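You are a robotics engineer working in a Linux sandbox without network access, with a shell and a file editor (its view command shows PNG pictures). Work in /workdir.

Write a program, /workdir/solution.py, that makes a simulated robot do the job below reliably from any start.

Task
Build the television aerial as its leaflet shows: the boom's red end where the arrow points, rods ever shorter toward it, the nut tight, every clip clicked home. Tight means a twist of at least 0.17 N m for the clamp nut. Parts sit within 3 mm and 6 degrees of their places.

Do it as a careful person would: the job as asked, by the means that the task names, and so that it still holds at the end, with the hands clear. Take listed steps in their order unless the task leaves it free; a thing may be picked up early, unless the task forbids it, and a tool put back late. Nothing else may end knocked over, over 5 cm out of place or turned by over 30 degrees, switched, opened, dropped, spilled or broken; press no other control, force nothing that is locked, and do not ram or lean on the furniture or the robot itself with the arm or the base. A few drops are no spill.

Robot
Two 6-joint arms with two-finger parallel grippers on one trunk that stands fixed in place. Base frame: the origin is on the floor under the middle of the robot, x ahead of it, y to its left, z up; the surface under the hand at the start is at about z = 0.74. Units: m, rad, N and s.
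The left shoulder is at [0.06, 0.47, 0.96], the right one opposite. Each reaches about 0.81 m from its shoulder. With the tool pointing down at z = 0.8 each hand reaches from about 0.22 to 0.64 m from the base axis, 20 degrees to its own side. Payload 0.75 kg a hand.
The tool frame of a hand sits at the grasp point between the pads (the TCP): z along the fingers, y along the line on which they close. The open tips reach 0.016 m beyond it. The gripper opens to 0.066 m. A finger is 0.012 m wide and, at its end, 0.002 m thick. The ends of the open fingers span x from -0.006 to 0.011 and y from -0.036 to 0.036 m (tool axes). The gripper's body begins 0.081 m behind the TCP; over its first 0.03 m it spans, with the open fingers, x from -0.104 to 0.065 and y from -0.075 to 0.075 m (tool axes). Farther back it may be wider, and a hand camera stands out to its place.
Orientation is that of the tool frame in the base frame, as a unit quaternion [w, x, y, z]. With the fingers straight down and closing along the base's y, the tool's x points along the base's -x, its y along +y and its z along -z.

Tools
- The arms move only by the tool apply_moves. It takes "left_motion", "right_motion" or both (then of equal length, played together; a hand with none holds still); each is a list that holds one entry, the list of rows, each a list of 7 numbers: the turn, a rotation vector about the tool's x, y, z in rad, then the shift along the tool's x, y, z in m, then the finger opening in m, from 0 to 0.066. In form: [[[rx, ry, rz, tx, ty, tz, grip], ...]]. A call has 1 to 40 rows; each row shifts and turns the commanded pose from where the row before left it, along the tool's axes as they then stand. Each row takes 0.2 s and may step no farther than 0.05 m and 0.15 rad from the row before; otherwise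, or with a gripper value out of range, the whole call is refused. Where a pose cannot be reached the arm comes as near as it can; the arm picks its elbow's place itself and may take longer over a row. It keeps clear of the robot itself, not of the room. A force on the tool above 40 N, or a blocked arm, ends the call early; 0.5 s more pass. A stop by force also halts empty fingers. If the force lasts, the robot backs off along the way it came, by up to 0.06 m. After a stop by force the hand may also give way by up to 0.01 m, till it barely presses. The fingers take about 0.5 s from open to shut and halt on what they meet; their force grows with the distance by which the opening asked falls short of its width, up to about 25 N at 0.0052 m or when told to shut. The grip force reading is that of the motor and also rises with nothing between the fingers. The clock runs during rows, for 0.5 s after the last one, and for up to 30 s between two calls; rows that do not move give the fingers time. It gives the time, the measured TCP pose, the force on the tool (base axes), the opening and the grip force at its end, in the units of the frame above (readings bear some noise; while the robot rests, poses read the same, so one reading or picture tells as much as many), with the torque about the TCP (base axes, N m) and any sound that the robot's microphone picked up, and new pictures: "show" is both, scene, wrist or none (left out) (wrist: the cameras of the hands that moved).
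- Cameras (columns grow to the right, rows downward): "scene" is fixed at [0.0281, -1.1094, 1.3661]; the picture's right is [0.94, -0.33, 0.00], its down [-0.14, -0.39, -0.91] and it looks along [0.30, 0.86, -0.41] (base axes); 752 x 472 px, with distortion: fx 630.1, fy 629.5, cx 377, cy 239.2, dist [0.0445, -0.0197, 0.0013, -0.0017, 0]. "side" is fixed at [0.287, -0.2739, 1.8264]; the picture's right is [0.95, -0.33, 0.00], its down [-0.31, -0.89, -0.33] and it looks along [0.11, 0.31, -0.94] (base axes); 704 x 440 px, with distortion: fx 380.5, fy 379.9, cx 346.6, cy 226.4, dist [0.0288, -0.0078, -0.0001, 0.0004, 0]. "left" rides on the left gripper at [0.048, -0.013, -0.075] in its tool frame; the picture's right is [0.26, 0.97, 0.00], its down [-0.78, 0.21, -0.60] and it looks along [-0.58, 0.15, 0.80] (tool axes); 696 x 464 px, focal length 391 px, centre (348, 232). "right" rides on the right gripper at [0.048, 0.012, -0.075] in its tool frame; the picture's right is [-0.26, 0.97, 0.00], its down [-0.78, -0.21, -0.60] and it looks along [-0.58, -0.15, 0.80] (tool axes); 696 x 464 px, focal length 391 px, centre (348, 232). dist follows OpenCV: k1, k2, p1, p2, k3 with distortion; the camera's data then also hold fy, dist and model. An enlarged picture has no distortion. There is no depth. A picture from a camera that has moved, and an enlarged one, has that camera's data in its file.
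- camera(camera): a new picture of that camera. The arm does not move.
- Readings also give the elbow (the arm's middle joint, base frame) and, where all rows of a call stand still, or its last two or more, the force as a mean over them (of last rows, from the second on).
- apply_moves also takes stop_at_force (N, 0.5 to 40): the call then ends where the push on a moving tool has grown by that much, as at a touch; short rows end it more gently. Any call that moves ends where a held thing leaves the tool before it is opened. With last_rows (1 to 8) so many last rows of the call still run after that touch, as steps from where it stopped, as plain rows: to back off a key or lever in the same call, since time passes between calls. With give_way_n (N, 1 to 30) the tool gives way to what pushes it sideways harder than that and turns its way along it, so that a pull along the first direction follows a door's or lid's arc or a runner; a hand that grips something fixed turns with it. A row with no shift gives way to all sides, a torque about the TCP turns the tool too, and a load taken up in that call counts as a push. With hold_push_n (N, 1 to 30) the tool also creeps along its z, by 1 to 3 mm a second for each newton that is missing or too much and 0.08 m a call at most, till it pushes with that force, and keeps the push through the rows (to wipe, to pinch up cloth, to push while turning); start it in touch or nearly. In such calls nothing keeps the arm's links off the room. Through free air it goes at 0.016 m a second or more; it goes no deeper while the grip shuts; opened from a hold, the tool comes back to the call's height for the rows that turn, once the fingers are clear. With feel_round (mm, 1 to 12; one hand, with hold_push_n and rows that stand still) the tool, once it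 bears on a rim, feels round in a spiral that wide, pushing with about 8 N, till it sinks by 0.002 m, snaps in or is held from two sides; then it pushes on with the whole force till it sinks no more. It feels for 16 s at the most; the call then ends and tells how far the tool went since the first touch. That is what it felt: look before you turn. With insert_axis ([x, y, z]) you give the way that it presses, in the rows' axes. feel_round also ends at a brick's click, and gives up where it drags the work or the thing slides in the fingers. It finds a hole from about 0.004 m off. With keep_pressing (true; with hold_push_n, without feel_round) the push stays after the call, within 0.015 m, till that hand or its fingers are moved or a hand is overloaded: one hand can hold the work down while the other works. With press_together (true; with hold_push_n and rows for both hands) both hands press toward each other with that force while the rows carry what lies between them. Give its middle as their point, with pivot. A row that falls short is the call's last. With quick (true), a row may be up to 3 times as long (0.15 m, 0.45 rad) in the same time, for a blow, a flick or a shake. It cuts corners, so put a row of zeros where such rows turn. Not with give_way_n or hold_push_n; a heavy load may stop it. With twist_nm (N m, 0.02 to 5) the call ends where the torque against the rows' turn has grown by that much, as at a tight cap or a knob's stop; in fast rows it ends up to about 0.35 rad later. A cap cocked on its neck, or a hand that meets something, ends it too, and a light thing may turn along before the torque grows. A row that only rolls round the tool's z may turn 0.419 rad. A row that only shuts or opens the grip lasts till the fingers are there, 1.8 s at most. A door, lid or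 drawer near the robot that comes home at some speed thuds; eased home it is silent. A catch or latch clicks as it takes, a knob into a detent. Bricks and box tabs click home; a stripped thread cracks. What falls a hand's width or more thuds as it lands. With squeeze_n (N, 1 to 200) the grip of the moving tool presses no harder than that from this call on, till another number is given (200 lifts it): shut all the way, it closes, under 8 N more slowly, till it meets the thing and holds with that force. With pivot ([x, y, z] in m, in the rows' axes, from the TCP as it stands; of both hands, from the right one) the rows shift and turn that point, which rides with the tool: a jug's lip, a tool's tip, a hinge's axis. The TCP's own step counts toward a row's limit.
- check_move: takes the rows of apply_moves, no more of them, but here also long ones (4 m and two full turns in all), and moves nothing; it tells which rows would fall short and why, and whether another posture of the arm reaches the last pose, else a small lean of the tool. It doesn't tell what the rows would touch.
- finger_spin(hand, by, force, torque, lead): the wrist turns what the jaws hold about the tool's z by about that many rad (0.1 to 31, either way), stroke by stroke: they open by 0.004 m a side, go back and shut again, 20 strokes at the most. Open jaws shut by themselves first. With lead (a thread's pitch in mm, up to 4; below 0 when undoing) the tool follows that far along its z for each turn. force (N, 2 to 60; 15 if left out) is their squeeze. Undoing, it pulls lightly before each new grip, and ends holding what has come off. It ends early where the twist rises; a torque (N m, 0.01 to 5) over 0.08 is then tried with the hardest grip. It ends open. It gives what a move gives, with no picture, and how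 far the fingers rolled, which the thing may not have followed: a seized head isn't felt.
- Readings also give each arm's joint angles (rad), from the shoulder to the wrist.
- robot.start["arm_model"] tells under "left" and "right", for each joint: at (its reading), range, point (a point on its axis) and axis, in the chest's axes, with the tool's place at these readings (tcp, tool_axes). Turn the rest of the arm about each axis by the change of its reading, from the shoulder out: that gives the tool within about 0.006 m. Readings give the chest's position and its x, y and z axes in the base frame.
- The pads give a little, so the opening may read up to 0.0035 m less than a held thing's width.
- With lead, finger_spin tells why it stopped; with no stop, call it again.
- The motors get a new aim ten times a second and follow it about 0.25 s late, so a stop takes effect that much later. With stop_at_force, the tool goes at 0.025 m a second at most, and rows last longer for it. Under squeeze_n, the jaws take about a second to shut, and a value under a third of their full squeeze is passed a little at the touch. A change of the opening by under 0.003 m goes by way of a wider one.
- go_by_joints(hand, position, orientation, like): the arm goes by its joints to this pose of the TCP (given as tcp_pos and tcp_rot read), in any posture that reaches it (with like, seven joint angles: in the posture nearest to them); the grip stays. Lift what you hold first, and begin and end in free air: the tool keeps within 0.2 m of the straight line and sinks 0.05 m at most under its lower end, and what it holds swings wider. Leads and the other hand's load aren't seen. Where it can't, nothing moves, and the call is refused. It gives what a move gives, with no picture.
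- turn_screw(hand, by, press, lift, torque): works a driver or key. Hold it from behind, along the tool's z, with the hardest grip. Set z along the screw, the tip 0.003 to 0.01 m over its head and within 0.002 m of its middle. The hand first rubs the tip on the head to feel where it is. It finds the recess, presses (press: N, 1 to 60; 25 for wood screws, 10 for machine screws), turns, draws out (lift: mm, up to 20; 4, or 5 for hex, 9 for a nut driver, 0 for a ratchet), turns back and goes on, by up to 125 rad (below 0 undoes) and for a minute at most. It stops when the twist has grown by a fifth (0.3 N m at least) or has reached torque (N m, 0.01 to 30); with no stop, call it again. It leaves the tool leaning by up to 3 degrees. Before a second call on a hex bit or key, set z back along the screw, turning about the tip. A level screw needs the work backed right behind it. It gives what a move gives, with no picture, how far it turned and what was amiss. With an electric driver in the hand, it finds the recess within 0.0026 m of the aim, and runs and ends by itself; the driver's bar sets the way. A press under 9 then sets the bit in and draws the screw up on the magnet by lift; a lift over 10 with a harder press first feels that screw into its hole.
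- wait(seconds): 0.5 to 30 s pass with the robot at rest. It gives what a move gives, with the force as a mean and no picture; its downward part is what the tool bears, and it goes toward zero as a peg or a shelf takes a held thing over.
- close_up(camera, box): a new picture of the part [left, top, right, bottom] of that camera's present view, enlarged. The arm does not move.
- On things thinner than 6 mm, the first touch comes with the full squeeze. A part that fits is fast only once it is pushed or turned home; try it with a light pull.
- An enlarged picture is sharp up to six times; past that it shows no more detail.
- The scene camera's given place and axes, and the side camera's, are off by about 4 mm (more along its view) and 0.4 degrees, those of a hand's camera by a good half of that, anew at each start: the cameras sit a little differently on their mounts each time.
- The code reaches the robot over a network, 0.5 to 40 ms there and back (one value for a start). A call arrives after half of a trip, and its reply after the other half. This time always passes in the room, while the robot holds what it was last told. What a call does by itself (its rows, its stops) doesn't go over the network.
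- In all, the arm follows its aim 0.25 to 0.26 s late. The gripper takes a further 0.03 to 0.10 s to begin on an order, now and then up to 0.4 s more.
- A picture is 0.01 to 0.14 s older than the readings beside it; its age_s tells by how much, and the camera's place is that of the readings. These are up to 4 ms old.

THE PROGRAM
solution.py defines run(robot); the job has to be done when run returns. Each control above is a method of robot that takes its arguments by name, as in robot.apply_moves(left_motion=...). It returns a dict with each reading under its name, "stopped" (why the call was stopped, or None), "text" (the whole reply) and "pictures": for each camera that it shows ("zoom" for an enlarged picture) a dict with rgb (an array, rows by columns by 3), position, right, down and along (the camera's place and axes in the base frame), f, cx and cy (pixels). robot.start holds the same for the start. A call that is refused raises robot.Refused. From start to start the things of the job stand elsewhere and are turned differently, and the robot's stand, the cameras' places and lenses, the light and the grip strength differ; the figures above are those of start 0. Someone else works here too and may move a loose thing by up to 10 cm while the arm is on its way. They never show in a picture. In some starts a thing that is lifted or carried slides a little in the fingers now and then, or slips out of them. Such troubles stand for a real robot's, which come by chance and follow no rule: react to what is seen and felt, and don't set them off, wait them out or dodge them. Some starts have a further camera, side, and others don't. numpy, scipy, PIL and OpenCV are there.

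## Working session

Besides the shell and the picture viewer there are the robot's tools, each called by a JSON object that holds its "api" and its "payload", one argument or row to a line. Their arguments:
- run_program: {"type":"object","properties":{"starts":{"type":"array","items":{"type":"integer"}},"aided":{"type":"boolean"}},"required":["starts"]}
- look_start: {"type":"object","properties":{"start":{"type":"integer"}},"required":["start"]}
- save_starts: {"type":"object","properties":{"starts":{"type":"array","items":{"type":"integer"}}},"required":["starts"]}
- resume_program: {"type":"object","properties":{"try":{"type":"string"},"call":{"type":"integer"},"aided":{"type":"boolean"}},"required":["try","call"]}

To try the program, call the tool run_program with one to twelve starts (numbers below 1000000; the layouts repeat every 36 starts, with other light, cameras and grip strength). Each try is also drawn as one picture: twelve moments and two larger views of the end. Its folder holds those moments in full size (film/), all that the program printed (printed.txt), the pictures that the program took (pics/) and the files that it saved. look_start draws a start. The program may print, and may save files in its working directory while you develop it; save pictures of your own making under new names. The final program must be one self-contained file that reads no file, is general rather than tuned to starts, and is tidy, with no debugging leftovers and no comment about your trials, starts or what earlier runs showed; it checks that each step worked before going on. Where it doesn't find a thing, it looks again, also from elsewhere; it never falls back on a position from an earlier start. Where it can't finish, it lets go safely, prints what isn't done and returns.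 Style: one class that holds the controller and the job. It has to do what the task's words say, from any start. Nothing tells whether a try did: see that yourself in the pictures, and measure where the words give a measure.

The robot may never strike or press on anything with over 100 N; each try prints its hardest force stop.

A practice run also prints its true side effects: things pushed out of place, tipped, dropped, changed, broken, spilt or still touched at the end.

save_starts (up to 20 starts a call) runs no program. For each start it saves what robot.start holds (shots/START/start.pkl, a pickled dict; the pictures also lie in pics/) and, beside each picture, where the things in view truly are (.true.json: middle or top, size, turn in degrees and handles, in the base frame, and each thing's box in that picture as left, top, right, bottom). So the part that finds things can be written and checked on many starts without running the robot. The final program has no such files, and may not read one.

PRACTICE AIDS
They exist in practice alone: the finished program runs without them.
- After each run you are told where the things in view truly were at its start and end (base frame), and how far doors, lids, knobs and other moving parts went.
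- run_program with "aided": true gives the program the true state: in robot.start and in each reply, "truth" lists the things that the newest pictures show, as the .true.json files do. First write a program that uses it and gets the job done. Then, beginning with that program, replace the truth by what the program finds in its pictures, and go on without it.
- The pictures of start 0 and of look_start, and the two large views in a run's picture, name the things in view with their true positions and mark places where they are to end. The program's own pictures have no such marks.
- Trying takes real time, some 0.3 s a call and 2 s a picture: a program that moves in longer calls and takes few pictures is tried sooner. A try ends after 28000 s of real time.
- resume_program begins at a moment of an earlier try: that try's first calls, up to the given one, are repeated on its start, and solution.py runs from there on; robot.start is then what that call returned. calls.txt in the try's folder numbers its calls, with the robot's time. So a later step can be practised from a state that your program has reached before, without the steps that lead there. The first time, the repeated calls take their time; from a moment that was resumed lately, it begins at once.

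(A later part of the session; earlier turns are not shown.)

```bash
cd /workdir && cat src/50_survey.py src/55_fit.py src/57_find.py
```

```text
    # -------------------------------------------------- pictures, calibration

    def view_of(self, arm, picture):
        """A picture, with what is needed to project into it."""
        view = Record(arm=arm, joints=arm.joints, width=arm.width, rgb=picture["rgb"], f=picture["f"],
                      centre=np.array([picture["cx"], picture["cy"]]) - 0.5,
                      size=np.array(picture["rgb"].shape[1::-1]), cache={})
        self.locate(view)
        return view

    def locate(self, view):
        view.tool = self.tool_pose(view.arm, view.joints)
        view.camera = view.tool @ self.camera_mount(view.arm)
        view.blockers = self.fingers(view.tool, view.width)

    def photograph(self, arm):
        return self.view_of(arm, self.robot.camera(camera=arm.hand)["pictures"][arm.hand])

    @staticmethod
    def project(view, points):
        local = (points - view.camera[:3, 3]) @ view.camera[:3, :3]
        return local[..., :2] / np.maximum(local[..., 2:], 0.005) * view.f + view.centre

    @staticmethod
    def cast(view, pixels, height):
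        """Where the rays through these pixels are at a height."""
        pixels = (np.asarray(pixels, float) - view.centre) / view.f
        rays = np.concatenate([pixels, np.ones_like(pixels[..., :1])], -1) @ view.camera[:3, :3].T
        return view.camera[:3, 3] + rays * (height - view.camera[2, 3]) / np.minimum(rays[..., 2:], -0.05)

    def viewpoint(self, arm, target, distance, yaw, lean=0.0):
        """The tool pose that has the target in the open part of the picture."""
        axes = turn(Z * yaw) @ turn(-Y * lean) @ DOWN
        return frame(target - axes @ apply(arm.mount, [0, -0.12 * distance, distance]), axes)

    def survey(self):
        """Looks over the bench with both hands, from varied postures."""
        views = []
        for index in range(len(SURVEY)):
            paths = {}
            for arm, (x, y, distance, yaw, lean) in zip(self.arms.values(), (SURVEY[index], SURVEY[index - 4])):
                goal = self.viewpoint(arm, np.array([x, arm.side * y, TABLE]), distance, -arm.side * yaw, lean)
                paths[arm.hand] = self.trace(arm, [goal])
            self.follow(paths, show="wrist")
            views += [self.view_of(arm, self.reply["pictures"][hand]) for hand, arm in self.arms.items()]
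        return views

    def features(self, view):
        """Features of a view, found in it as the bench would look from straight above."""
        scale, half = 0.0008, 400
        middle = self.cast(view, view.centre, TABLE)
        corners = np.float32([[-1, -1], [1, -1], [1, 1], [-1, 1]]) * 50
        on_bench = middle + np.c_[corners * [scale, -scale], np.zeros(4)]
        warp = cv2.getPerspectiveTransform(corners + half, np.float32(self.project(view, on_bench)))
        flat, free = (cv2.warpPerspective(image, warp, (2 * half, 2 * half), flags=cv2.WARP_INVERSE_MAP | 1)
                      for image in (cv2.cvtColor(view.rgb, cv2.COLOR_RGB2GRAY), self.free_mask(view)))
        points, codes = cv2.SIFT_create(1200, contrastThreshold=0.012).detectAndCompute(
            flat, cv2.erode(free, np.ones((15, 15))))
        if len(points) < 2:
            return None
        spots = np.array([point.pt for point in points]) - 0.25
        pixels = (cv2.perspectiveTransform(spots[None], warp)[0] - view.centre) / view.f
        return Record(codes=codes, rays=unit(np.c_[pixels, np.ones(len(pixels))]),
                      places=middle[:2] + (spots - half) * [scale, -scale],
                      angles=np.radians([point.angle for point in points]),
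                      sizes=np.array([point.size for point in points]))

    def match_features(self, views):
        """Pairs of views that show the same feature, with its ray in each."""
        found, pairs = [self.features(view) for view in views], []
        for i, a in enumerate(found):
            for j, b in enumerate(found[:i]):
                if a is None or b is None:
                    continue
                good = [(m.queryIdx, m.trainIdx) for m, n in cv2.BFMatcher().knnMatch(a.codes, b.codes, k=2)
                        if m.distance < 0.72 * n.distance]
                good = [(m, n) for m, n in good if np.linalg.norm(a.places[m] - b.places[n]) < 0.08
                        and abs(wrap(a.angles[m] - b.angles[n])) < 0.35 and a.sizes[m] < 12]
                if len(good) >= 5:
                    pairs += [(i, j, *a.rays[m], *b.rays[n]) for m, n in good[::len(good) // 50 + 1]]
        return np.array(pairs)

    def calibrate_hand(self, arm, views):
        """Finds the camera's colour cast, and its place on the hand from the fingers that it shows."""
        pixels = np.vstack([view.rgb[::6, ::6][self.free_mask(view)[::6, ::6] > 0] for view in views]) + 1.0
        hues = np.log(pixels / pixels.mean(1, keepdims=True))[(pixels.min(1) > 60) & (pixels.max(1) < 235)]
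        cast = np.median(hues, axis=0)
        for spread in (0.1, 0.06, 0.04, 0.03, 0.03):
            cast = np.average(hues, 0, np.exp(-0.5 * ((hues - cast) ** 2).sum(1) / spread ** 2))
        arm.cast = np.exp(cast)
        for view in views:
            self.colours(view)
        blades = shape_of(*[finger_pieces(side, arm.width / MM)[0] for side in (-1, 1)])
        in_hand = [Record(**{**vars(view), "camera": arm.mount, "blockers": []}) for view in views]
        found = self.fit(blades, np.eye(4), in_hand, weight_of(0.002, 0.003), reaches=(36, 18, 8, 3), slack=np.zeros(6))
        arm.mount = inverse(found.pose) @ arm.mount
        self.say('hand', arm.hand, arm.cast * 100, difference(found.pose, np.eye(4)) * 1e3, found.score)  #DEV

    def calibrate(self, views):
        """Finds the joint zeros and camera mounts at which the views agree with each other."""
        for arm in self.arms.values():
            self.calibrate_hand(arm, [view for view in views if view.arm is arm])
        pairs = self.match_features(views)
        if len(pairs) < 100:
            raise RuntimeError("the hand cameras show too little to calibrate the arms")
        first, second = pairs[:, 0].astype(int), pairs[:, 1].astype(int)
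        spread = np.tile(CALIBRATION_SPREAD, 2)

        def misses(values):
            each = dict(zip(HANDS, (values * spread).reshape(2, -1)))
            cameras = np.array([self.tool_pose(view.arm, view.joints, each[view.arm.hand])
                                @ self.camera_mount(view.arm, each[view.arm.hand]) for view in views])
            a = np.einsum("nij,nj->ni", cameras[first, :3, :3], pairs[:, 2:5])
            b = np.einsum("nij,nj->ni", cameras[second, :3, :3], pairs[:, 5:8])
            here, there = cameras[first, :3, 3], cameras[second, :3, 3]
            across_a, across_b = np.cross(there - here, a), np.cross(there - here, b)
            skew = (across_a * b).sum(1) / np.sqrt((across_a ** 2 + across_b ** 2).sum(1) + 1e-9)
            gap = (here + a * (TABLE + 0.01 - here[:, 2:]) / a[:, 2:]
                   - there - b * (TABLE + 0.01 - there[:, 2:]) / b[:, 2:])
            return np.r_[skew * views[0].f, gap[:, 0], gap[:, 1]]

        values = np.concatenate([arm.calibration for arm in self.arms.values()]) / spread
        for pixels, metres in ((12, 0.02), (5, 0.01), (2, 0.01), (1, 0.05), (0.6, 0.5)):
            now = misses(values)
            slopes = np.array([misses(values + 0.01 * step) - now for step in np.eye(len(values))]).T / 0.01
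            scale = np.repeat([pixels, metres, metres], len(pairs))
            change = np.zeros(len(values))
            for _ in range(8):
                weighted = slopes.T / (scale ** 2 + (now + slopes @ change) ** 2) * 0.3
                change = -np.linalg.solve(weighted @ slopes + np.eye(len(values)), weighted @ now + values)
            values = values + change
        for arm, calibration in zip(self.arms.values(), (values * spread).reshape(2, -1)):
            arm.calibration = calibration
        for view in views:
            self.locate(view)
        self.say('calibrated', len(pairs), np.median(np.abs(misses(values)[:len(pairs)])))  #DEV

    # -------------------------------------------------- fitting shapes to views

    def outline(self, shape, pose, view, spacing):
        """Points on the edges of a shape that face the camera, so many pixels apart."""
        towards = apply(inverse(pose), view.camera[:3, 3]) - (shape.start + shape.end) / 2
        first, second = (shape.first * towards).sum(1) > 0, (shape.second * towards).sum(1) > 0
        rim = first != second
        shown = np.flatnonzero(rim | (first & second & ~shape.smooth))
        along, towards, corner = (shape.end - shape.start)[shown], towards[shown], shape.corner[shown]
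        across = np.cross(along, towards) / (towards ** 2).sum(1, keepdims=True)
        lengths = np.linalg.norm(across, axis=1) * view.f
        ends = np.cumsum(lengths)
        marks = np.arange(spacing / 2, ends[-1], spacing)
        index = np.searchsorted(ends, marks)
        across = unit(across) * np.where((across * corner).sum(1, keepdims=True) < 0, -1, 1)
        bulge = np.where(rim[shown, None], across, unit(corner)) - corner
        edge, share = shown[index], (ends[index] - marks) / lengths[index]
        points = shape.start[edge] + share[:, None] * along[index] + shape.rounding[edge] * bulge[index]
        world = apply(pose, points)
        pixels = self.project(view, world)
        normals = unit((across[index] @ pose[:3, :3].T @ view.camera[:3, :3])[:, :2])
        inside = np.all((pixels > 4) & (pixels < view.size - 5), axis=1)
        return pick(Record(edge=edge, share=share, points=points, world=world, pixels=pixels, normals=normals,
                           rim=rim[edge], flat=shape.flat[edge], paint=shape.paint[edge]), inside)

    def fingers(self, tool, width):
        """The shape and pose of both fingers."""
        return [(shape, tool @ frame(Y * side * width / 2)) for side, shape in FINGERS.items()]

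    @staticmethod
    def hidden(view, points, bodies):
        """Which points these shapes, at their poses, hide from the camera."""
        eye, result = view.camera[:3, 3], np.zeros(len(points), bool)
        rays = unit(points - eye)
        for shape, pose in bodies:
            close = ~result & (np.linalg.norm(np.cross(rays, apply(pose, shape.centre) - eye), axis=1) < shape.radius)
            if close.any():
                back = inverse(pose)
                result[close] = hides(shape, apply(back, points[close]), apply(back, eye))
        return result

    def free_mask(self, view):
        """The part of a picture that the fingers leave free."""
        if "free" not in view.cache:
            mask = np.full(view.size[::-1], 255, np.uint8)
            for shape, pose in self.fingers(view.tool, view.width):
                for corners in shape.corners:
                    hull = cv2.convexHull(np.int32(self.project(view, apply(pose, corners))))
                    cv2.fillConvexPoly(mask, hull, 0)
            view.cache["free"] = mask
        return view.cache["free"]

    def colours(self, view):
        """The picture without its colour cast, at a standard exposure."""
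        if "colours" not in view.cache:
            image = view.rgb / view.arm.cast
            level = np.percentile(image[::4, ::4].mean(2)[self.free_mask(view)[::4, ::4] > 0], 70)
            view.cache["colours"] = np.float32(image * np.clip(160 / level, 0.7, 1.3))
        return view.cache["colours"]

    def find_edges(self, view, outline, reach):
        """Across each point of an outline: where the picture has edges, and how well each suits."""
        steps = np.arange(-reach - 4, reach + 5)
        along = outline.normals[:, ::-1] * [1.3, -1.3]
        grid = np.float32(outline.pixels[:, None] + outline.normals[:, None] * steps[:, None])
        strips = [cv2.remap(self.colours(view), grid + np.float32(along * side)[:, None], None,
                            cv2.INTER_LINEAR, borderMode=cv2.BORDER_REPLICATE) for side in (-1, 0, 1)]
        profile = sum(strips) / 3
        slope = np.sqrt(((profile[:, 2:] - profile[:, :-2]) ** 2).mean(2))
        skew = np.sqrt(((strips[2] - strips[0])[:, 4:-4] ** 2).mean(2))
        before, middle, after = slope[:, 2:-4], slope[:, 3:-3], slope[:, 4:-2]
        offsets = steps[4:-4] + (after - before) / np.maximum(2 * (2 * middle - before - after), 1e-3)
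        contrast = np.maximum(middle - np.minimum(slope[:, :-6], slope[:, 6:]) - 0.5 * skew, 0) ** 2
        merit = contrast / (contrast + 0.5 * profile[:, 4:-4].mean(2) + 4) * ((middle > before) & (middle >= after))
        like = likeness(profile, outline.paint[:, None])
        inner, outer = like[:, 2:-6], like[:, 6:-2]
        suits = np.where(outline.rim[:, None], inner, np.where(
            outline.flat[:, None], np.maximum(inner, outer), np.minimum(inner, outer)))
        return np.clip(offsets, -reach - 1, reach + 1), merit * suits

    def pixel_slopes(self, view, outline, origin):
        """How far each outline point moves across its edge as the pose is nudged."""
        local = (outline.world - view.camera[:3, 3]) @ view.camera[:3, :3]
        depth = -(outline.normals * local[:, :2]).sum(1) / local[:, 2]
        push = (np.c_[outline.normals, depth] * view.f / local[:, 2:]) @ view.camera[:3, :3].T
        return np.c_[push, np.cross(outline.world - origin, push)]

    def visible_outline(self, shape, pose, view, around, spacing=4):
        outline = self.outline(shape, pose, view, spacing)
        return pick(outline, ~self.hidden(view, outline.world, [(shape, pose), *around, *view.blockers]))

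    def fit(self, shape, pose, views, weight, around=(), reaches=(9, 5, 3), slack=VIEW_SLACK):
        """The pose at which a shape's edges best meet those in the views; the weight is that of the first pose.

        Each view may differ from the common pose by its slack, and show the shape a little swollen by glare."""
        prior, own, slack = pose, np.zeros((len(views), 7)), np.r_[slack, GLARE] ** 2
        for reach in reaches:
            evidence = []
            for index, view in enumerate(views):
                outline = self.visible_outline(shape, nudged(pose, own[index, :6]), view, around, max(reach * 0.6, 3))
                if len(outline.edge) > 2:
                    slopes = np.c_[self.pixel_slopes(view, outline, pose[:3, 3]), outline.rim]
                    offsets, merit = self.find_edges(view, outline, reach)
                    evidence.append((index, outline, slopes, offsets + slopes[:, :6] @ own[index, :6, None], merit))
            step, total = np.zeros(7), weight
            for share in (0.7, 0.55, 0.4, 0.3, 0.25):
                width, total, pull, each = max(share * reach, 0.8), weight, weight @ difference(prior, pose), []
                for index, outline, slopes, offsets, merit in evidence:
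                    votes = merit * np.exp(-0.5 * ((offsets - (slopes @ (step + own[index]))[:, None]) / width) ** 2)
                    weighted = slopes.T * PAINT_TRUST[outline.paint] / (votes.sum(1) + 0.15) / (0.8 + width) ** 2
                    stiffness, force = weighted * votes.sum(1) @ slopes, weighted @ (votes * offsets).sum(1)
                    soften = np.linalg.inv(np.eye(7) + stiffness * slack)
                    each.append((index, soften @ stiffness, soften @ force))
                    total, pull = total + each[-1][1][:6, :6], pull + each[-1][2][:6]
                step[:6] = np.linalg.solve(total, pull)
                for index, stiffness, force in each:
                    own[index] = slack * (force - stiffness @ step)
            pose = nudged(pose, step[:6])
        met, shown = np.zeros((2, len(views)))
        for index, outline, slopes, offsets, merit in evidence:
            best = (merit * np.exp(-0.5 * (offsets - (slopes @ (step + own[index]))[:, None]) ** 2)).max(1)
            worth = np.where(outline.rim | outline.flat, 1, 0.4) * np.sqrt(PAINT_TRUST[outline.paint])
            met[index], shown[index] = best @ worth, worth.sum()
        return Record(pose=pose, weight=total, seen=[nudged(pose, step[:6]) for step in own], met=met, shown=shown,
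                      score=met.sum() / (shown.sum() + 8))

    # ---------------------------------------------------------- finding parts

    def plan_view(self, views, height):
        """The views merged into one picture of the bench from above, sharp at this height, and where it is known."""
        total, count = np.zeros((*BENCH.shape[:2], 3), np.float32), np.zeros(BENCH.shape[:2], np.float32)
        for view in views:
            pixels = np.float32(self.project(view, BENCH + Z * height))
            inside = cv2.erode(self.free_mask(view), np.ones((7, 7)), borderValue=0)
            weight = cv2.remap(cv2.blur(inside, (15, 15)) * (inside > 0), pixels, None, cv2.INTER_LINEAR) / 255
            weight = np.float32(weight / ((BENCH + Z * height - view.camera[:3, 3]) ** 2).sum(2) ** 2)
            total += weight[..., None] * cv2.remap(self.colours(view), pixels, None, cv2.INTER_LINEAR)
            count += weight
        picture = total / np.maximum(count, 1e-3)[..., None]
        return Record(picture=picture, known=count > 1, threaded=self.threaded(picture))

    @staticmethod
    def threaded(picture):
        """How much each place looks like a block with a bright rod coming out on both sides."""
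        thin = cv2.morphologyEx(np.log(picture.mean(2) + 20), cv2.MORPH_TOPHAT, np.ones((5, 5))).clip(0, 0.25) * 4
        best = np.zeros_like(thin)
        for angle in np.linspace(0, np.pi, 24, endpoint=False):
            way, kernel = np.array([np.cos(angle), np.sin(angle)]), np.zeros((51, 51), np.float32)
            cv2.line(kernel, *(np.round(25 + way * length).astype(int) for length in (8, 24)), 1)
            sides = [cv2.filter2D(thin, -1, side / kernel.sum()) for side in (kernel, kernel[::-1, ::-1])]
            best = np.maximum(best, np.minimum(*sides))
        return np.maximum(best - cv2.blur(cv2.dilate(thin, np.ones((2, 2))), (3, 3)), 0)

    @staticmethod
    def spots(mark, plans, allowed):
        """Places where the paint of a landmark stands out, the most striking first."""
        size, best = mark.size / CELL, np.zeros(BENCH.shape[:2], np.float32)
        for plan in plans:
            like = likeness(plan.picture, mark.paint, True) * plan.known
            blurred = cv2.GaussianBlur(np.log(plan.picture + 20), None, size / 3)
            xx, yy, xy = (cv2.Sobel(blurred, -1, *order) * size ** 2 / 4 for order in ((2, 0), (0, 2), (1, 1)))
            blob = np.sqrt(np.maximum((xx * yy - xy ** 2).sum(2), 0)).clip(0, 0.6)
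            inner, outer = (cv2.GaussianBlur(like, None, size * share) for share in (0.3, 0.9))
            threaded = cv2.GaussianBlur(plan.threaded, None, 1.5) * 3 * mark.on_rod
            best = np.maximum(best, np.maximum(inner - outer, 0) + inner * (blob + threaded))
        best *= allowed
        peaks = np.argwhere((best == cv2.dilate(best, np.ones((9, 9)))) & (best > 0.05))
        return BENCH[tuple(peaks[np.argsort(-best[tuple(peaks.T)])].T)]

    def edge_maps(self, view, paint):
        """For each of eight directions, how near each pixel is to an edge of this paint that faces that way."""
        if "edges" not in view.cache:
            image = cv2.GaussianBlur(self.colours(view), None, 0.7)
            across, down = (cv2.Sobel(image, -1, *order) / 4 for order in ((1, 0), (0, 1)))
            a, b, c = ((first * second).mean(2) for first, second in ((across, across), (down, down), (across, down)))
            strength = np.hypot(a - b, 2 * c)
            merit = strength / (strength + image.mean(2) + 20)
            angle = np.arctan2(2 * c, a - b)
            view.cache["edges"] = [np.uint8(255 * merit * np.maximum(np.cos(angle - step * np.pi / 4), 0) ** 2)
                                   for step in range(8)]
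        if paint not in view.cache:
            like = cv2.dilate(likeness(self.colours(view), paint), np.ones((3, 3)))
            maps = [cv2.blur(cv2.dilate(np.uint8(edges * like), np.ones((3, 3))), (3, 3)) for edges in view.cache["edges"]]
            view.cache[paint] = np.where(self.free_mask(view), maps, BLANK).astype(np.uint8)
        return view.cache[paint]

    def scan(self, shape, poses, shifts, views):
        """How well the silhouette of a shape meets edges, at each of these poses with each of these shifts."""
        along = shape.end - shape.start
        lengths = np.linalg.norm(along, axis=1) * np.sqrt(PAINT_TRUST[shape.paint])
        edges = np.flatnonzero(lengths > 0.0012)
        middles, scores = (shape.start + shape.end)[edges] / 2, np.zeros((len(poses), len(shifts)))
        axes, places = poses[:, :3, :3], poses[:, :3, 3]
        for view in views:
            eyes = np.einsum("nji,nj->ni", axes, view.camera[:3, 3] - places)
            first, second = (eyes @ normals[edges].T > (normals[edges] * middles).sum(1)
                             for normals in (shape.first, shape.second))
            which, edge = np.nonzero((first != second) | (first & shape.flat[edges]))
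            points = np.einsum("nij,nj->ni", axes[which], middles[edge]) + places[which]
            pixels = self.project(view, points)
            run = self.project(view, points + np.einsum("nij,nj->ni", axes[which], along[edges[edge]]) * 0.1) - pixels
            weights = np.linalg.norm(run, axis=1) * 10 * np.sqrt(PAINT_TRUST[shape.paint[edges[edge]]])
            direction = np.round(np.arctan2(run[:, 0], -run[:, 1]) * 8 / np.pi).astype(int) % 8
            middle = np.median(points, axis=0)
            offsets = np.round(self.project(view, middle + shifts) - self.project(view, middle)).astype(int)
            inside = np.all((pixels + offsets.min(0) > 0) & (pixels + offsets.max(0) < view.size - 1), axis=1)
            width, height = view.size
            index = (direction * height + np.round(pixels[:, 1]).astype(int)) * width + np.round(pixels[:, 0]).astype(int)
            for paint in np.unique(shape.paint):
                chosen = np.flatnonzero(inside & (shape.paint[edges[edge]] == paint))
                values = self.edge_maps(view, paint).ravel()[index[chosen, None] + offsets @ [1, width]]
                totals = csr_matrix((weights[chosen], (which[chosen], np.arange(len(chosen)))), (len(poses), len(chosen)))
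                scores += totals @ (values - np.float32(BLANK))
        return scores / 255

    def best_views(self, views, point, count=4):
        """The views that show a point most clearly."""
        def worth(view):
            around = self.project(view, point + 0.015 * np.array([X, Y, -X, -Y, 0 * Z]))
            free = cv2.remap(self.free_mask(view), np.float32(around)[None], None, cv2.INTER_NEAREST).mean() / 255
            return free ** 2 / np.linalg.norm(point - view.camera[:3, 3]) * (free > 0.5)

        return [view for view in sorted(views, key=worth, reverse=True)[:count] if worth(view)]

    def guesses(self, part, shape, spot, views, floors):
        """The likeliest poses of a part with its landmark near a spot, with their scores."""
        step = min(0.005 / np.linalg.norm(shape.skin[:, :2] - part.landmark.point[:2], axis=1).max(), 0.2)
        poses = []
        for up in (Z, *part.sides):
            resting = turn(np.cross(up, Z) * np.pi / 2)
            lift = -(shape.skin @ resting[2]).min()
            span = 2 * np.pi / len(part.turns) if up[2] else 2 * np.pi
            for angle in np.linspace(0, span, int(span / step) + 1, endpoint=False):
                axes = turn(Z * angle) @ resting
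                poses.append(frame((spot - axes @ part.landmark.point) * [1, 1, 0] + Z * (self.table + lift), axes))
        reach = np.arange(-part.landmark.reach, part.landmark.reach + 0.001, 0.0025)
        shifts = np.array([(x, y, z) for x in reach for y in reach for z in floors])
        scores = self.scan(shape, np.array(poses), shifts, self.best_views(views, spot + Z * (self.table + 0.015), 3))
        found = []
        for index in np.argsort(-scores.max(1)):
            if all(np.linalg.norm(difference(poses[index], pose)[3:]) > 0.3 for _, pose in found):
                found.append((scores[index].max(), shifted(poses[index], shifts[scores[index].argmax()])))
                if len(found) == 4:
                    break
        return found

    def refine(self, part, shape, pose, views):
        """Fits a guess, lying level or aslant, and says how much of the pictures that explains."""
        around, results = self.bodies(*self.family(part)), []
        views = views if shape.radius > 0.1 else self.best_views(views, apply(pose, shape.centre), 5)
        for lean, handicap in ((0.004, 1.1), (0.15, 1.0)):
            weight = weight_of(0.004, [lean, lean, 0.15])
            found = self.fit(shape, pose, views, weight, around, (6, 4, 3) if lean < 0.1 else (8, 6, 4, 3))
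            found.merit = handicap * (found.met.sum() - 0.25 * found.shown.sum())
            results.append(found)
        return max(results, key=lambda found: found.merit)

    def plan_views(self, views, floors):
        return [self.plan_view(views, self.table + height) for height in (floors[0] + 0.011, floors[-1] + 0.007)]

    def find(self, part, views, plans, floors, near, within):
        """Looks for a part within a distance of a place, and notes its pose if it is there."""
        shape, allowed = self.whole_shape(part), np.linalg.norm((BENCH - near)[..., :2], axis=2) < within
        for other, pose in self.bodies(*self.family(part)):
            cells = np.round((apply(pose, other.skin)[:, :2] - BENCH[0, 0, :2]) / CELL).astype(int)
            allowed[tuple(np.clip(cells, 0, np.subtract(allowed.shape, 1)).T)] = False
        spots = self.spots(part.landmark, plans, cv2.erode(np.uint8(allowed), np.ones((3, 3))))
        guesses = [guess for spot in spots[:part.landmark.tries] for guess in self.guesses(part, shape, spot, views, floors)]
        guesses.sort(key=lambda guess: -guess[0])
        results = [self.refine(part, shape, pose, views) for _, pose in guesses[:8]]
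        best = max(results, key=lambda found: found.merit, default=None)
        self.found = (spots, guesses, results)  #DEV
        if best and best.score > 0.3:
            self.note('find', part, best, np.zeros(1))  #DEV
            self.put(part, best.pose)
```

```bash
cd /workdir && cat src/60_plan.py src/70_handle.py exp/devbase.py exp/e6.py build.py ed.py off.py tfind.py
```

```text
    # ------------------------------------------------- what is where, and room

    def put(self, part, pose):
        """Notes where a part is, and with it all that is fitted to it."""
        part.pose = pose
        for other in self.parts.values():
            if other.base == part.name and other.fitting is not None:
                self.put(other, pose @ other.fitting)

    def family(self, part):
        """A part and all that is fitted to it."""
        return [part] + [member for other in self.parts.values()
                         if other.base == part.name and other.fitting is not None for member in self.family(other)]

    def whole_shape(self, part):
        family = self.family(part)
        if len(family) == 1:
            return part.shape
        return shape_of(*[moved(piece, inverse(part.pose) @ member.pose) for member in family for piece in member.pieces])

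    def bodies(self, *without):
        """The shape and pose of each part that has been found, but for these."""
        names = [part.name for part in without]
        return [(part.shape, part.pose) for part in self.parts.values()
                if part.pose is not None and part.name not in names]

    def seats(self, part):
        """The poses at which a part is home."""
        return [self.parts[part.base].pose @ part.seat @ frame(axes=turn(Z * angle)) for angle in part.turns]

    def hand_gap(self, tool, opening, bodies):
        """The least distance of the hand from these bodies and from the bench."""
        hand = [*self.fingers(tool, opening), (PALM, tool)]
        gaps = [apply(pose, shape.skin)[:, 2].min() - self.table for shape, pose in hand]
        for shape, pose in hand:
            gaps += [gap_between((shape, pose), body) for body in bodies if np.linalg.norm(
                apply(pose, shape.centre) - apply(body[1], body[0].centre)) < shape.radius + body[0].radius]
        return min(gaps)

    def way_in(self, tool, opening, bodies):
        """The least distance of the hand from these bodies, as it comes in to a pose."""
        gap = np.inf
        for back, width in ((0, opening), (0.012, opening), (0.03, opening), (HOVER, OPEN)):
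            gap = min(gap, self.hand_gap(tool @ frame(-Z * back), width, bodies))
            if gap < 0:
                break
        return gap

    @staticmethod
    def strain(arm, tools):
        """How awkward each tool pose is for the arm; infinite where it cannot get there."""
        positions, axes = tools[:, :3, 3] - arm.shoulder, tools[:, :3, :3]
        joints = wrap(solve_joints(positions, axes) - arm.calibration[:6])
        room = np.minimum(joints - JOINT_LOW, JOINT_HIGH - joints).min(1)
        spare = REACH - np.linalg.norm(positions - axes[:, :, 2] * WRIST + 0.03 * Z, axis=1)
        lean = np.pi - tilt(axes)
        possible = (spare > 0.008) & (room > 0.04) & (lean < 1.1)
        cost = (lean / 0.45) ** 2 + 2 * np.exp(-np.abs(spare) / 0.02) + 3 * np.exp(-np.abs(room) / 0.07)
        return np.where(possible, cost, np.inf)

    def options(self, part, goals, seating):
        """Ways to take a part to one of the goal poses, the easiest first: cost, arm, grip and goal."""
        found = []
        for arm in self.arms.values():
            tools = part.pose @ part.grips.tool
            costs = self.strain(arm, tools) + part.grips.cost + np.where(part.grips.seats | (not seating), 0, np.inf)
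            for hand, tool in part.spoiled:
                costs += 1.5 * (hand == arm.hand) * (np.abs(part.grips.tool - tool).max((1, 2)) < 0.3)
            usable = np.flatnonzero(np.isfinite(costs))
            for goal in goals if len(usable) else ():
                totals = costs[usable] + (1 + seating) * self.strain(arm, goal @ part.grips.tool[usable])
                found += [(total, arm, index, goal) for total, index in zip(totals, usable) if np.isfinite(total)]
        return sorted(found, key=lambda option: option[0])

    def plan(self, part, goals, seating=False):
        """The best way to take a part to one of the goal poses with the hand clear at both ends, if any."""
        others, best, picks = self.bodies(*self.family(part)), None, {}
        for cost, arm, index, goal in self.options(part, goals, seating)[:400]:
            if best and cost > best.cost:
                break
            grip = pick(part.grips, index)
            if index not in picks:
                tool = part.pose @ grip.tool
                fouls = self.hand_gap(tool, grip.width + 0.004, [(part.shape, part.pose)]) < 0
                picks[index] = (-1, 0) if fouls else max(
                    (min(self.way_in(tool, grip.width + spare, others), 0.006) + spare / 8, grip.width + spare)
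                    for spare in (0.018, 0.008))
            gap, opening = picks[index]
            gap = min(gap - 0.001, self.way_in(goal @ grip.tool, grip.width + 0.006, others)) if gap > 0.001 else -1
            cost += 3 * np.exp(-gap / 0.002) if gap > 0 else np.inf
            if cost < (best.cost if best else np.inf):
                best = Record(cost=cost, arm=arm, grip=grip, opening=opening, goal=goal)
        return best

    # -------------------------------------------------------------- handling

    def travel(self, arm, goal, opening=None, via=(), pace=0.042, **options):
        """Goes up over everything, across, and down to the goal."""
        for other in self.arms.values():
            if other is not arm and not other.parked:
                self.park(other)
        self.cross(arm, goal, opening, via, pace, **options)

    def cross(self, arm, goal, opening=None, via=(), pace=0.042, **options):
        carried = self.family(arm.held) if arm.held else []
        top = max([self.table + 0.09] + [apply(pose, shape.skin)[:, 2].max() for shape, pose in self.bodies(*carried)])
        under = max([0.02] + [arm.tool[2, 3] - apply(part.pose, part.shape.skin)[:, 2].min() for part in carried])
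        goals = [shifted(pose, Z * max(top + under + 0.035 - pose[2, 3], 0)) for pose in (arm.tool, *via, goal)]
        if not self.move(arm, *goals, goal, opening=opening, pace=pace, **options):
            raise RuntimeError(f"the {arm.hand} arm was stopped on its way")

    def park(self, arm):
        self.cross(arm, frame([0.3, arm.side * 0.5, 1.02], DOWN))
        arm.parked = True

    def latest_view(self, arm):
        picture = self.reply["pictures"].get(arm.hand)
        return self.view_of(arm, picture) if picture else self.photograph(arm)

    def track(self, part, views, spread=0.003):
        """Measures a part anew, with all that is fitted to it, as it lies in the last of the views."""
        reach = int(np.clip(2 * spread * views[-1].f / np.linalg.norm(views[-1].camera[:3, 3] - part.pose[:3, 3]), 6, 24))
        lean = lean_of(part.pose)
        level = np.linalg.norm(lean) < 0.06
        weight = weight_of([spread, spread, 0.002], [0.004, 0.004, 0.06] if level else [0.03, 0.03, 0.06])
        found = self.fit(self.whole_shape(part), nudged(part.pose, np.r_[0, 0, 0, lean * level]), views, weight,
                         self.bodies(*self.family(part)), (reach, (reach + 3) // 2, 4, 3))
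        self.note('track', part, found, difference(found.seen[-1], part.pose))  #DEV
        if found.met[-1] < 0.2 * (found.shown[-1] + 8):
            raise RuntimeError(f"the {part.name} is not where it was")
        self.put(part, found.seen[-1])

    def measure_hold(self, arm, view):
        """Measures how the held part sits in the fingers."""
        part, pad = arm.held, view.tool @ frame(arm.grip.pad)
        weight = weight_at(weight_of([0.0015, 0.0004, 0.0015], [0.01, 0.06, 0.01]), pad, part.pose)
        found = self.fit(part.shape, part.pose, [view], weight, around=self.bodies(part),
                         reaches=(12, 7, 4, 3), slack=VIEW_SLACK / 10)
        before = arm.hold  #DEV
        arm.hold = inverse(view.tool) @ found.pose
        self.note('hold', part, found, difference(arm.hold, before))  #DEV
        self.put(part, found.pose)

    def grasp(self, part, plan):
        """Looks at a part from close by and grips it."""
        arm, grip = plan.arm, plan.grip
        self.travel(arm, part.pose @ grip.tool @ frame(-Z * HOVER), OPEN, show="wrist")
        views = [self.latest_view(arm)]
        self.track(part, views, 0.005)
        self.move(arm, part.pose @ grip.tool @ frame(-Z * 0.025), opening=plan.opening, pace=0.02, show="wrist")
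        views.append(self.latest_view(arm))
        self.track(part, views, 0.002)
        self.move(arm, part.pose @ grip.tool, pace=0.008)
        self.settle(arm, part.pose @ grip.tool, grip.pad, 0.001)
        self.set_opening(arm, 0, 2)
        self.say('gripped', part.name, arm.width * 1e3, grip.width * 1e3, self.reply[arm.hand + '_finger_force'])  #DEV
        if not -0.004 < arm.width - grip.width < 0.002:
            raise RuntimeError(f"the fingers did not close on the {part.name}")
        off = difference(inverse(arm.tool) @ part.pose @ grip.tool @ frame(grip.pad), frame(grip.pad))
        self.say('   off', off * 1e3)  #DEV
        arm.hold = nudged(frame(grip.pad), off * [1, 0, 1, 0, 1, 0]) @ inverse(grip.tool @ frame(grip.pad))
        arm.held, arm.grip = part, grip

    def take(self, part, plan):
        arm = plan.arm
        self.grasp(part, plan)
        self.move(arm, shifted(arm.tool, 0.04 * Z), pace=0.015, show="wrist")
        self.measure_hold(arm, self.latest_view(arm))

    def release(self, arm, spare=0.008):
        """Opens the fingers a little and draws them back."""
        arm.held = None
        self.set_opening(arm, arm.width + spare)
        self.move(arm, arm.tool @ frame(-Z * 0.03), pace=0.015)

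    def set_down(self, arm, goal):
        """Carries the held part to a pose on the bench and lets go of it there."""
        self.travel(arm, shifted(goal @ inverse(arm.hold), 0.025 * Z), pace=0.03)
        self.move(arm, shifted(goal @ inverse(arm.hold), 0.004 * Z), pace=0.01)
        self.settle(arm, shifted(goal @ inverse(arm.hold), 0.001 * Z), arm.hold[:3, 3], 0.002)
        self.leave(arm, 0.012)

    def leave(self, arm, spare):
        """Lets go of the held part and looks where it has come to rest."""
        part = arm.held
        self.release(arm, spare)
        self.move(arm, arm.tool @ frame(-Z * 0.04), opening=OPEN, show="wrist")
        self.track(part, [self.latest_view(arm)], 0.005)

    def slide(self, part, plan):
        """Draws a heavy part over the bench, bearing some of its weight."""
        arm = plan.arm
        self.grasp(part, plan)
        goal = plan.goal @ inverse(arm.hold)
        self.move(arm, shifted(arm.tool, 0.008 * Z), shifted(goal, 0.008 * Z), pace=0.008)
        self.say('slid', difference(goal, arm.tool) * 1e3)  #DEV
        self.move(arm, nudged(goal, difference(goal, arm.tool) * [1, 1, 0, 0, 0, 1]), pace=0.004)
        self.say('slid', difference(goal, arm.tool) * 1e3)  #DEV
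        self.leave(arm, 0.012)

    def steer(self, arm, fitting, height, tolerance, views):
        """Brings the held part to hang at a height over its seat, by sight."""
        part, base = arm.held, self.parts[arm.held.base]
        anchor = self.parts["foot" if part.base == "foot" else "boom"]
        for _ in range(5):
            self.settle(arm, base.pose @ fitting @ frame(Z * height) @ inverse(arm.hold), arm.hold[:3, 3], tolerance)
            view = self.photograph(arm)
            self.track(anchor, [*views[-1:], view], 0.002 if views else 0.004)
            self.measure_hold(arm, view)
            miss = difference(frame(Z * height), inverse(base.pose @ fitting) @ part.pose)
            self.say('steer', part.name, height, miss * 1e3)  #DEV
            if np.hypot(*miss[:2]) < 1.3 * tolerance and abs(miss[2]) < 0.003:
                break
        views.append(view)
import pickle, time, os, traceback
np.set_printoptions(precision=1, suppress=True, linewidth=220)
class Dev(AerialBuilder):
    def __init__(self, robot, state=None):
        self.logf = open('log.txt', 'w'); self.nview = 0; self.t0 = time.time(); self.truth = {}; self.nfit = 0
        for d in ('views', 'fits', 'states'): os.makedirs(d, exist_ok=True)
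        if state is None: return super().__init__(robot)
        self.robot = robot; self.sounds = ''; self.parts = make_parts()
        S = pickle.load(open(state, 'rb'))
        for n, d in S.pop('parts').items(): vars(self.parts[n]).update(d)
        vars(self).update(S)
        for a in self.arms.values(): a.held = self.parts[a.held] if a.held else None
        self.read(robot.start)
    def save(self, tag=''):
        S = {k: v for k, v in vars(self).items() if k not in ('robot', 'logf', 'nview', 't0', 'truth', 'nfit', 'parts', 'arms', 'reply', 'lastfit', 'sounds', 'views')}
        S['arms'] = {h: Record(**{**vars(a), 'held': a.held.name if a.held else None}) for h, a in self.arms.items()}
        S['parts'] = {n: {k: v for k, v in vars(p).items() if k not in ('pieces', 'shape', 'landmark', 'paint', 'grips', 'seat', 'entry', 'turns', 'sides', 'clicks')} for n, p in self.parts.items()}
        pickle.dump(S, open('states/%d.pkl' % self.robot._n, 'wb')); pickle.dump(S, open('state.pkl', 'wb')); self.say('SAVED', tag)
    def say(self, *a):
        print('[%s c%d]' % (self.reply.get('time_s'), self.robot._n), *[('%.3g' % x if isinstance(x, float) else x) for x in a], file=self.logf, flush=True)
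    def fit(self, shape, pose, views, weight, around=(), reaches=(9, 5, 3), slack=VIEW_SLACK):
        self.lastfit = (pose, [getattr(v, 'n', -1) for v in views], weight, reaches, slack)
        return super().fit(shape, pose, views, weight, around, reaches, slack)
    def note(self, what, part, found, step):
        pickle.dump((what, part.name, {n: (p.pose, p.fitting) for n, p in self.parts.items()}, self.lastfit, found), open('fits/%d.pkl' % self.nfit, 'wb'))
        self.say(' f%d' % self.nfit, what, part.name, 'v', self.lastfit[1], 'met', found.met.round(), 'of', found.shown.round(), 'step', step * 1e3); self.nfit += 1
    def read(self, reply):
        super().read(reply)
        with open('readings.txt', 'a') as f:
            for h, a in self.arms.items():
                if not a.parked: print('c%d' % self.robot._n, reply['time_s'], h[0], a.tool[:3, 3] * 1e3, 'F', np.array(reply[h + '_ft_force']), 'T', np.array(reply[h + '_wrist_torque']) * 100, 'q', np.degrees(a.joints), 'w %.1f %.0f' % (a.width * 1e3, reply[h + '_finger_force']), file=f)
        for t in reply.get('truth', []): self.truth[t['name']] = t
        extra = [l for l in reply['text'].split('\n') if not l.startswith(('left_', 'right_', 'time_s', 'chest')) and 'joints allow' not in l]
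        if extra or reply['stopped']: self.say('   ROBOT', [l for l in extra if not l.startswith('stops so far')] or reply['stopped'])
    def view_of(self, arm, picture):
        v = super().view_of(arm, picture); v.n = self.nview; self.nview += 1
        cv2.imwrite('views/%03d.png' % v.n, v.rgb[..., ::-1], [cv2.IMWRITE_PNG_COMPRESSION, 1])
        pickle.dump(dict(hand=arm.hand, joints=v.joints, width=v.width, f=v.f, centre=v.centre, call=self.robot._n), open('views/%03d.pkl' % v.n, 'wb'))
        return v
def at(x, y, z, d): return frame([x, y, z], turn(Z * np.radians(d)))
def run(robot):
    B=Dev(robot,'/workdir/runs/016_start0/states/11.pkl'); P=B.parts
    try:
        p=B.plan(P['foot'],[at(.435,-.07,B.table,90)]); B.say('plan',p.cost,p.arm.hand); B.slide(P['foot'],p); B.save('foot')
        k=P['knob']; p=B.plan(k,B.seats(k),True); B.say('plan',p.cost,p.arm.hand,p.goal@p.grip.tool[:,2]); B.take(k,p); a=p.arm
        B.fitting=inverse(P['foot'].pose)@p.goal
        B.travel(a,shifted(p.goal,Z*(k.entry+.025))@inverse(a.hold)); vs=[]
        B.steer(a,B.fitting,k.entry+.02,.002,vs); B.steer(a,B.fitting,k.entry+.003,.0005,vs); B.save('knob above')
        for F in (3,6,10,15):
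            B.set_opening(a,0,5,hold_push_n=F,insert_axis=list(-a.tool[2,:3])); v=B.photograph(a); B.track(P['foot'],[v]); B.measure_hold(a,v)
            B.say('pushed',F,difference(inverse(P['foot'].pose@B.fitting)@k.pose,np.eye(4))*1e3,B.reply[a.hand+'_ft_force'])
        B.leave(a,.008); B.save('knob')
    except Exception: B.say(traceback.format_exc()); B.save()
"""build.py [exp/foo.py]: concatenates src/ into lib.py; solution.py = lib + final run() or a dev experiment"""
import glob,sys
lib=''.join(open(f).read() for f in sorted(glob.glob('/workdir/src/*.py')))
open('/workdir/lib.py','w').write(lib)
if len(sys.argv)>1:
    if sys.argv[1]!='lib':
        open('/workdir/solution.py','w').write(lib+'\n\n'+open('/workdir/exp/devbase.py').read()+'\n\n'+open(sys.argv[1]).read())
else:
    lib=''.join(l for l in lib.splitlines(True) if '#DEV' not in l)
    open('/workdir/solution.py','w').write(lib+'\n\ndef run(robot):\n    AerialBuilder(robot).build()\n')
def sub(f,a,b,n=1):
    f='/workdir/src/'+f if '/' not in f else f
    import glob; f=glob.glob(f+'*')[0] if not f.endswith('.py') else f
    s=open(f).read(); assert s.count(a)>=1,(f,a); open(f,'w').write(s.replace(a,b) if n==0 else s.replace(a,b,n))
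def between(f,a,b,new):
    import glob; f=glob.glob('/workdir/src/'+f+'*')[0]; s=open(f).read(); i=s.index(a); j=s.index(b,i) if b else len(s)
    open(f,'w').write(s[:i]+new+s[j:])
"""offline helper: load dev views, states and fits.  python3 off.py RUN f1 f2 ... draws fits (vN = plain view) to tmp/m.png"""
import pickle, numpy as np, cv2, sys, glob, time, os
import lib; from lib import *
from mont import mont
np.set_printoptions(precision=2, suppress=True, linewidth=200)
class Off(AerialBuilder):
    def say(self,*a): print(*[('%.3g' % x if isinstance(x, float) else x) for x in a])
    def note(self,what,part,found,step): print(what,part.name,found.met.round(),found.shown.round(),step*1e3)
def rundir(run): return run if os.path.isdir(str(run)) else sorted(glob.glob(f'/workdir/runs/{run}*'))[0]
def builder(run,state=None):
    run=rundir(run); B=Off.__new__(Off); B.parts=make_parts(); B.run=run
    S=pickle.load(open(f'{run}/states/{state}.pkl' if state else f'{run}/state.pkl','rb'))
    for n,d in S.pop('parts').items(): vars(B.parts[n]).update(d)
    vars(B).update(S)
    for a in B.arms.values(): a.held=B.parts[a.held] if a.held else None
    return B
def load(B,n):
    d=pickle.load(open(f'{B.run}/views/{n:03d}.pkl','rb')); arm=B.arms[d['hand']]
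    arm.joints,arm.width=d['joints'],d['width']
    rgb=cv2.imread(f'{B.run}/views/{n:03d}.png')[...,::-1].copy()
    v=B.view_of(arm,dict(rgb=rgb,f=d['f'],cx=d['centre'][0]+.5,cy=d['centre'][1]+.5)); v.n=n
    return v
def draw(B,v,bodies,occ=(),g=.8,scale=1,im=None,col=(0,255,0)):
    if im is None:
        im=(255*(v.rgb[...,::-1]/255.)**g).astype(np.uint8).copy()
        if scale!=1: im=cv2.resize(im,None,fx=scale,fy=scale,interpolation=cv2.INTER_CUBIC)
    for sh,po in bodies:
        o=B.outline(sh,po,v,5/scale); o=pick(o,~B.hidden(v,o.world,list(bodies)+list(occ)+v.blockers))
        for p,r in zip((o.pixels+.5)*scale-.5,o.rim): cv2.circle(im,tuple(int(x) for x in np.round(p*16)),10,col if r else (255,255,0),-1,cv2.LINE_AA,4)
    return im
def getfit(B,k):
    what,name,poses,last,found=pickle.load(open(f'{B.run}/fits/{k}.pkl','rb'))
    for n,(p,f) in poses.items(): B.parts[n].pose,B.parts[n].fitting=p,f
    part=B.parts[name]; return what,part,last,found
def showfit(B,k,scale=1,crop=False):
    what,part,last,found=getfit(B,k); v=load(B,last[1][-1])
    if part.pose is None: part.pose=found.pose
    im=draw(B,v,[(B.whole_shape(part),found.seen[-1])],B.bodies(*B.family(part)),scale=scale)
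    if crop:
        c=(B.project(v,apply(v.tool,[0.003,0,.015]) if what=='hold' or len(B.family(part))>1 else apply(found.seen[-1],part.shape.centre))*scale).astype(int)
        im=cv2.getRectSubPix(im,(696,464),(float(c[0]),float(c[1])))
    cv2.putText(im,f'f{k} {what} {part.name} v{v.n} {found.met[-1]:.0f}/{found.shown[-1]:.0f}',(4,16),0,.55,(0,255,255),2); return im
if __name__=='__main__':
    B=builder(sys.argv[1]); ims=[]
    for a in sys.argv[2:]:
        ims.append(f'{B.run}/views/{int(a[1:]):03d}.png' if a[0]=='v' else showfit(B,int(a[1:]),3,True) if a[0]=='z' else showfit(B,int(a.lstrip('f'))))
    mont(ims,'tmp/m.png',2 if len(ims)<5 else 3,696 if len(ims)<5 else 600)
from off import *
from truths import truth
NAMES={'foot':'aerial foot','boom':'aerial boom','knob':'gain knob','nut':'clamp nut','dipole':'folded dipole','balun':'balun board','cover':'dipole cover','bracket':'reflector bracket'}
ORDER=['foot','boom','dipole','bracket','balun','nut','cover','knob','low reflector','high reflector','washer']+[c+' director' for c in 'red orange yellow green blue purple brown grey'.split()]
def mid(p): return apply(p.pose,p.shape.centre)
def test(s,only=None,verbose=False):
    B=builder(f'runs/018_start{s}'); V=[load(B,n) for n in range(16)]; T=truth(s); B.note=lambda *a:None; out=[]; off=np.zeros(3); t0=time.time()
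    fl=(0,.008,.016); plans=B.plan_views(V,fl)
    for n in ORDER:
        p=B.parts[n]; t=time.time(); near=np.mean([q[:3,3] for _,q in B.bodies()] or [Z],0); B.find(p,V,plans,fl,near,.55 if n in('nut','cover','knob','washer','low reflector','high reflector') else 9); sp,gs,rs=B.found; tr=T.get(NAMES.get(n,n))
        rs=sorted(rs,key=lambda f:-f.merit); b=rs[0] if rs else None
        if n=='foot': B.table=p.pose[2,3]; off=mid(p)-tr['centre']
        err=np.linalg.norm(mid(p)-off-tr['centre'])*1e3 if tr and p.pose is not None else -1
        rank=np.argmin(np.linalg.norm(sp[:,:2]-apply(p.pose,p.landmark.point)[:2],axis=1)) if p.pose is not None else -1
        dt=np.degrees(tilt(p.pose))-tr['tilt'] if tr and p.pose is not None else 0
        other=max([f.score for f in rs if np.linalg.norm(f.pose[:3,3]-b.pose[:3,3])>.03],default=0)
        bad=p.pose is None or err>3.5 or abs(dt)>5 or b.score<.38 or other>.8*b.score or rank>=p.landmark.tries*.6
        if bad or verbose: out.append(f"  {n}: err {err:.1f} tilt {tr['tilt'] if tr else '?'}{dt:+.0f} score {b.score if b else 0:.2f} other {other:.2f} rank {rank} truerank {np.argmin(np.linalg.norm(sp[:,:2]-(tr['centre']+off)[:2],axis=1)) if tr else '?'} t {time.time()-t:.1f}")
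    print(s,'off',off*1e3,'t %.0f'%(time.time()-t0)); print('\n'.join(out),flush=True)
    pic=np.uint8(np.clip(plans[0].picture,0,255))[...,::-1].copy(); pic=cv2.resize(pic,None,fx=2,fy=2)
    for sh,po in B.bodies():
        for c in (apply(po,sh.skin)[::3,:2]-BENCH[0,0,:2])/CELL*2: cv2.circle(pic,(int(c[1]+1),int(c[0]+1)),0,(255,0,255))
    cv2.imwrite(f'tmp/plan{s}.png',pic[::-1,::-1]); pickle.dump((B.table,{n:p.pose for n,p in B.parts.items()}),open(f'tmp/found{s}.pkl','wb'))
    return B,V
if __name__=='__main__':
    for s in sys.argv[1:]:
        if s!='v': test(int(s),verbose='v' in sys.argv)
```

View /workdir/start0/pics/000_side.png

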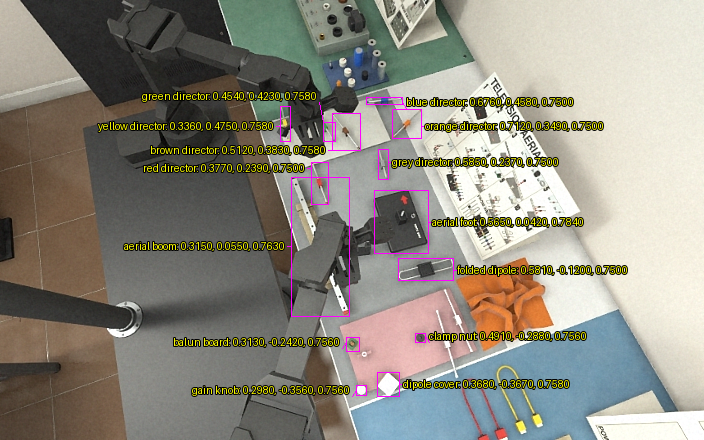

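```bash
cd /workdir && cat exp/e5.py exp/e7.py && ls runs tmp | head -100 && cat runs/016_start0/log.txt | tail -30; cat runs/016_start0/calls.txt | tail -15
```

```text
def run(robot):
    B=Dev(robot); P=B.parts
    try:
        V=B.survey(); B.calibrate(V); B.read(B.reply)
        T={'foot':(.565,.042,.74,86),'boom':(.315,.058,.756,-88),'washer':(.335,-.278,.756,0),'balun':(.313,-.242,.748,-56),'nut':(.491,-.288,.748,0),'knob':(.298,-.356,.748,0),
           'brown director':(.512,.383,.748,14),'red director':(.377,.239,.74,0),'orange director':(.712,.349,.74,117),'yellow director':(.336,.475,.748,174),'green director':(.454,.423,.748,10),
           'blue director':(.676,.458,.74,78),'purple director':(.378,.398,.748,0),'grey director':(.585,.237,.74,-8),'dipole':(.581,-.12,.74,85),'cover':(.368,-.367,.748,-60),
           'bracket':(.427,-.008,.74,-12),'low reflector':(.605,-.277,.748,0),'high reflector':(.552,-.322,.748,-6)}
        for n,t in T.items(): P[n].pose=shifted(at(*t),[.006,0,.003])
        for n,t in T.items():
            f=B.fit(P[n].shape,P[n].pose,V,weight_of([.004,.004,.003],[.003,.003,.1]),around=B.bodies(P[n]),reaches=(10,7,5,3,3)); P[n].pose=f.pose
        B.table=P['foot'].pose[2,3]; B.save()
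        for n,g in (('bracket',at(.43,-.33,B.table+.008,0)),('foot',at(.47,-.03,B.table,90))):
            p=B.plan(P[n],[g]); B.say('plan',n,p.cost,p.arm.hand,p.opening,turn_vector(p.grip.tool)); B.take(P[n],p); B.set_down(p.arm,p.goal); B.save(n)
        k=P['knob']; p=B.plan(k,B.seats(k),True); B.say('plan',p.cost,p.arm.hand); B.take(k,p); a=p.arm
        B.fitting=inverse(P['foot'].pose)@p.goal
        B.travel(a,shifted(p.goal,Z*(k.entry+.025))@inverse(a.hold)); vs=[]
        B.steer(a,B.fitting,k.entry+.02,.002,vs); B.steer(a,B.fitting,k.entry+.003,.0005,vs); B.save('knob above')
        for F in (3,6,10,15):
            B.set_opening(a,0,5,hold_push_n=F); v=B.photograph(a); B.track(P['foot'],[v]); B.measure_hold(a,v)
            B.say('pushed',F,difference(inverse(P['foot'].pose@B.fitting)@k.pose,np.eye(4))*1e3,B.reply[a.hand+'_ft_force'])
        B.release(a); B.move(a,a.tool@frame(-Z*.04),opening=OPEN); B.track(k,[B.photograph(a)]); B.save('knob')
    except Exception: B.say(traceback.format_exc()); B.save()
def run(robot):
    B=Dev(robot); V=B.survey(); B.calibrate(V); B.save()
runs:
001_start0
003_start0
004_start0
005_start0
006_start0
007_start1
007_start2
007_start3
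008_start1
009_start1
009_start2
010_start2
011_start0
012_start3
012_start4
013_start0
014_start0
015_start0
016_start0
017_start0
018_start1
018_start10
018_start11
018_start12
018_start13
018_start14
018_start15
018_start3
018_start5
018_start6
018_start7
018_start8

tmp:
T0.pkl
a.txt
b.txt
cad_balun board.pkl
cad_boomL.pkl
cad_bracket.pkl
cad_clamp nut.pkl
cad_dipole cover.pkl
cad_dipole.pkl
cad_foot.pkl
cad_gain knob.pkl
cad_red.pkl
cad_reflector.pkl
cad_washer.pkl
found1.pkl
found10.pkl
found11.pkl
found12.pkl
found13.pkl
found14.pkl
found15.pkl
found3.pkl
found5.pkl
found6.pkl
found7.pkl
found8.pkl
ll.png
lr.png
m.png
m2.png
plan1.png
plan10.png
plan11.png
plan12.png
plan13.png
plan14.png
plan15.png
plan3.png
plan5.png
plan6.png
plan7.png
plan8.png
z.png
[48.2 c1] plan 4.48 left
[60.9 c3]  f0 track foot v [0] met [373.] of [553.] step [ 0.  -0.9 -0.  -3.2  3.2 -2.8]
[62.2 c4]  f1 track foot v [0, 1] met [374. 426.] of [553. 699.] step [-0.1  0.3 -0.  -1.3 -5.3 -1. ]
[63.4 c5]    settle [ 0.5  0.2 -0.5] [1.5 0.7 0.8]
[64.5 c6] gripped foot 31.7 32 25
[64.5 c6]    off [-0.4 -0.2  0.3 -2.7  0.2 -1.3]
[68.9 c7] slid [ -3.2  -5.9  -0.3  -4.6  -9.1 -32.8]
[70.2 c8] slid [-2.1 -2.8 -0.2 -6.9 -2.3  1.7]
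[72.0 c9]    ROBOT ["left hand out of reach, approached as far as the arm can: row 1 (row 1: the arm can't take that pose from this posture; short by 0.0 m and 0.052 rad)"]
[74.1 c11]  f2 track foot v [2] met [319.] of [486.] step [-1.1 -0.6 -0.  -8.7  1.3 11.5]
[74.1 c11] SAVED foot
[74.1 c11] Traceback (most recent call last):
  File "solution.py", line 1165, in run
    k=P['knob']; p=B.plan(k,B.seats(k),True); B.say('plan',p.cost,p.arm.hand,p.goal@p.grip.tool[:,2]); B.take(k,p); a=p.arm
                                                           ^^^^^^
AttributeError: 'NoneType' object has no attribute 'cost'

[74.1 c11] SAVED 
17 44.3 s apply_moves
18 45.0 s apply_moves
19 46.2 s apply_moves
20 47.3 s apply_moves
21 48.2 s apply_moves
22 54.9 s apply_moves
23 60.9 s apply_moves
24 62.2 s apply_moves
25 63.4 s apply_moves
26 64.5 s apply_moves
27 68.9 s apply_moves
28 70.2 s apply_moves
29 72.0 s apply_moves
30 73.2 s apply_moves
31 74.1 s apply_moves
```

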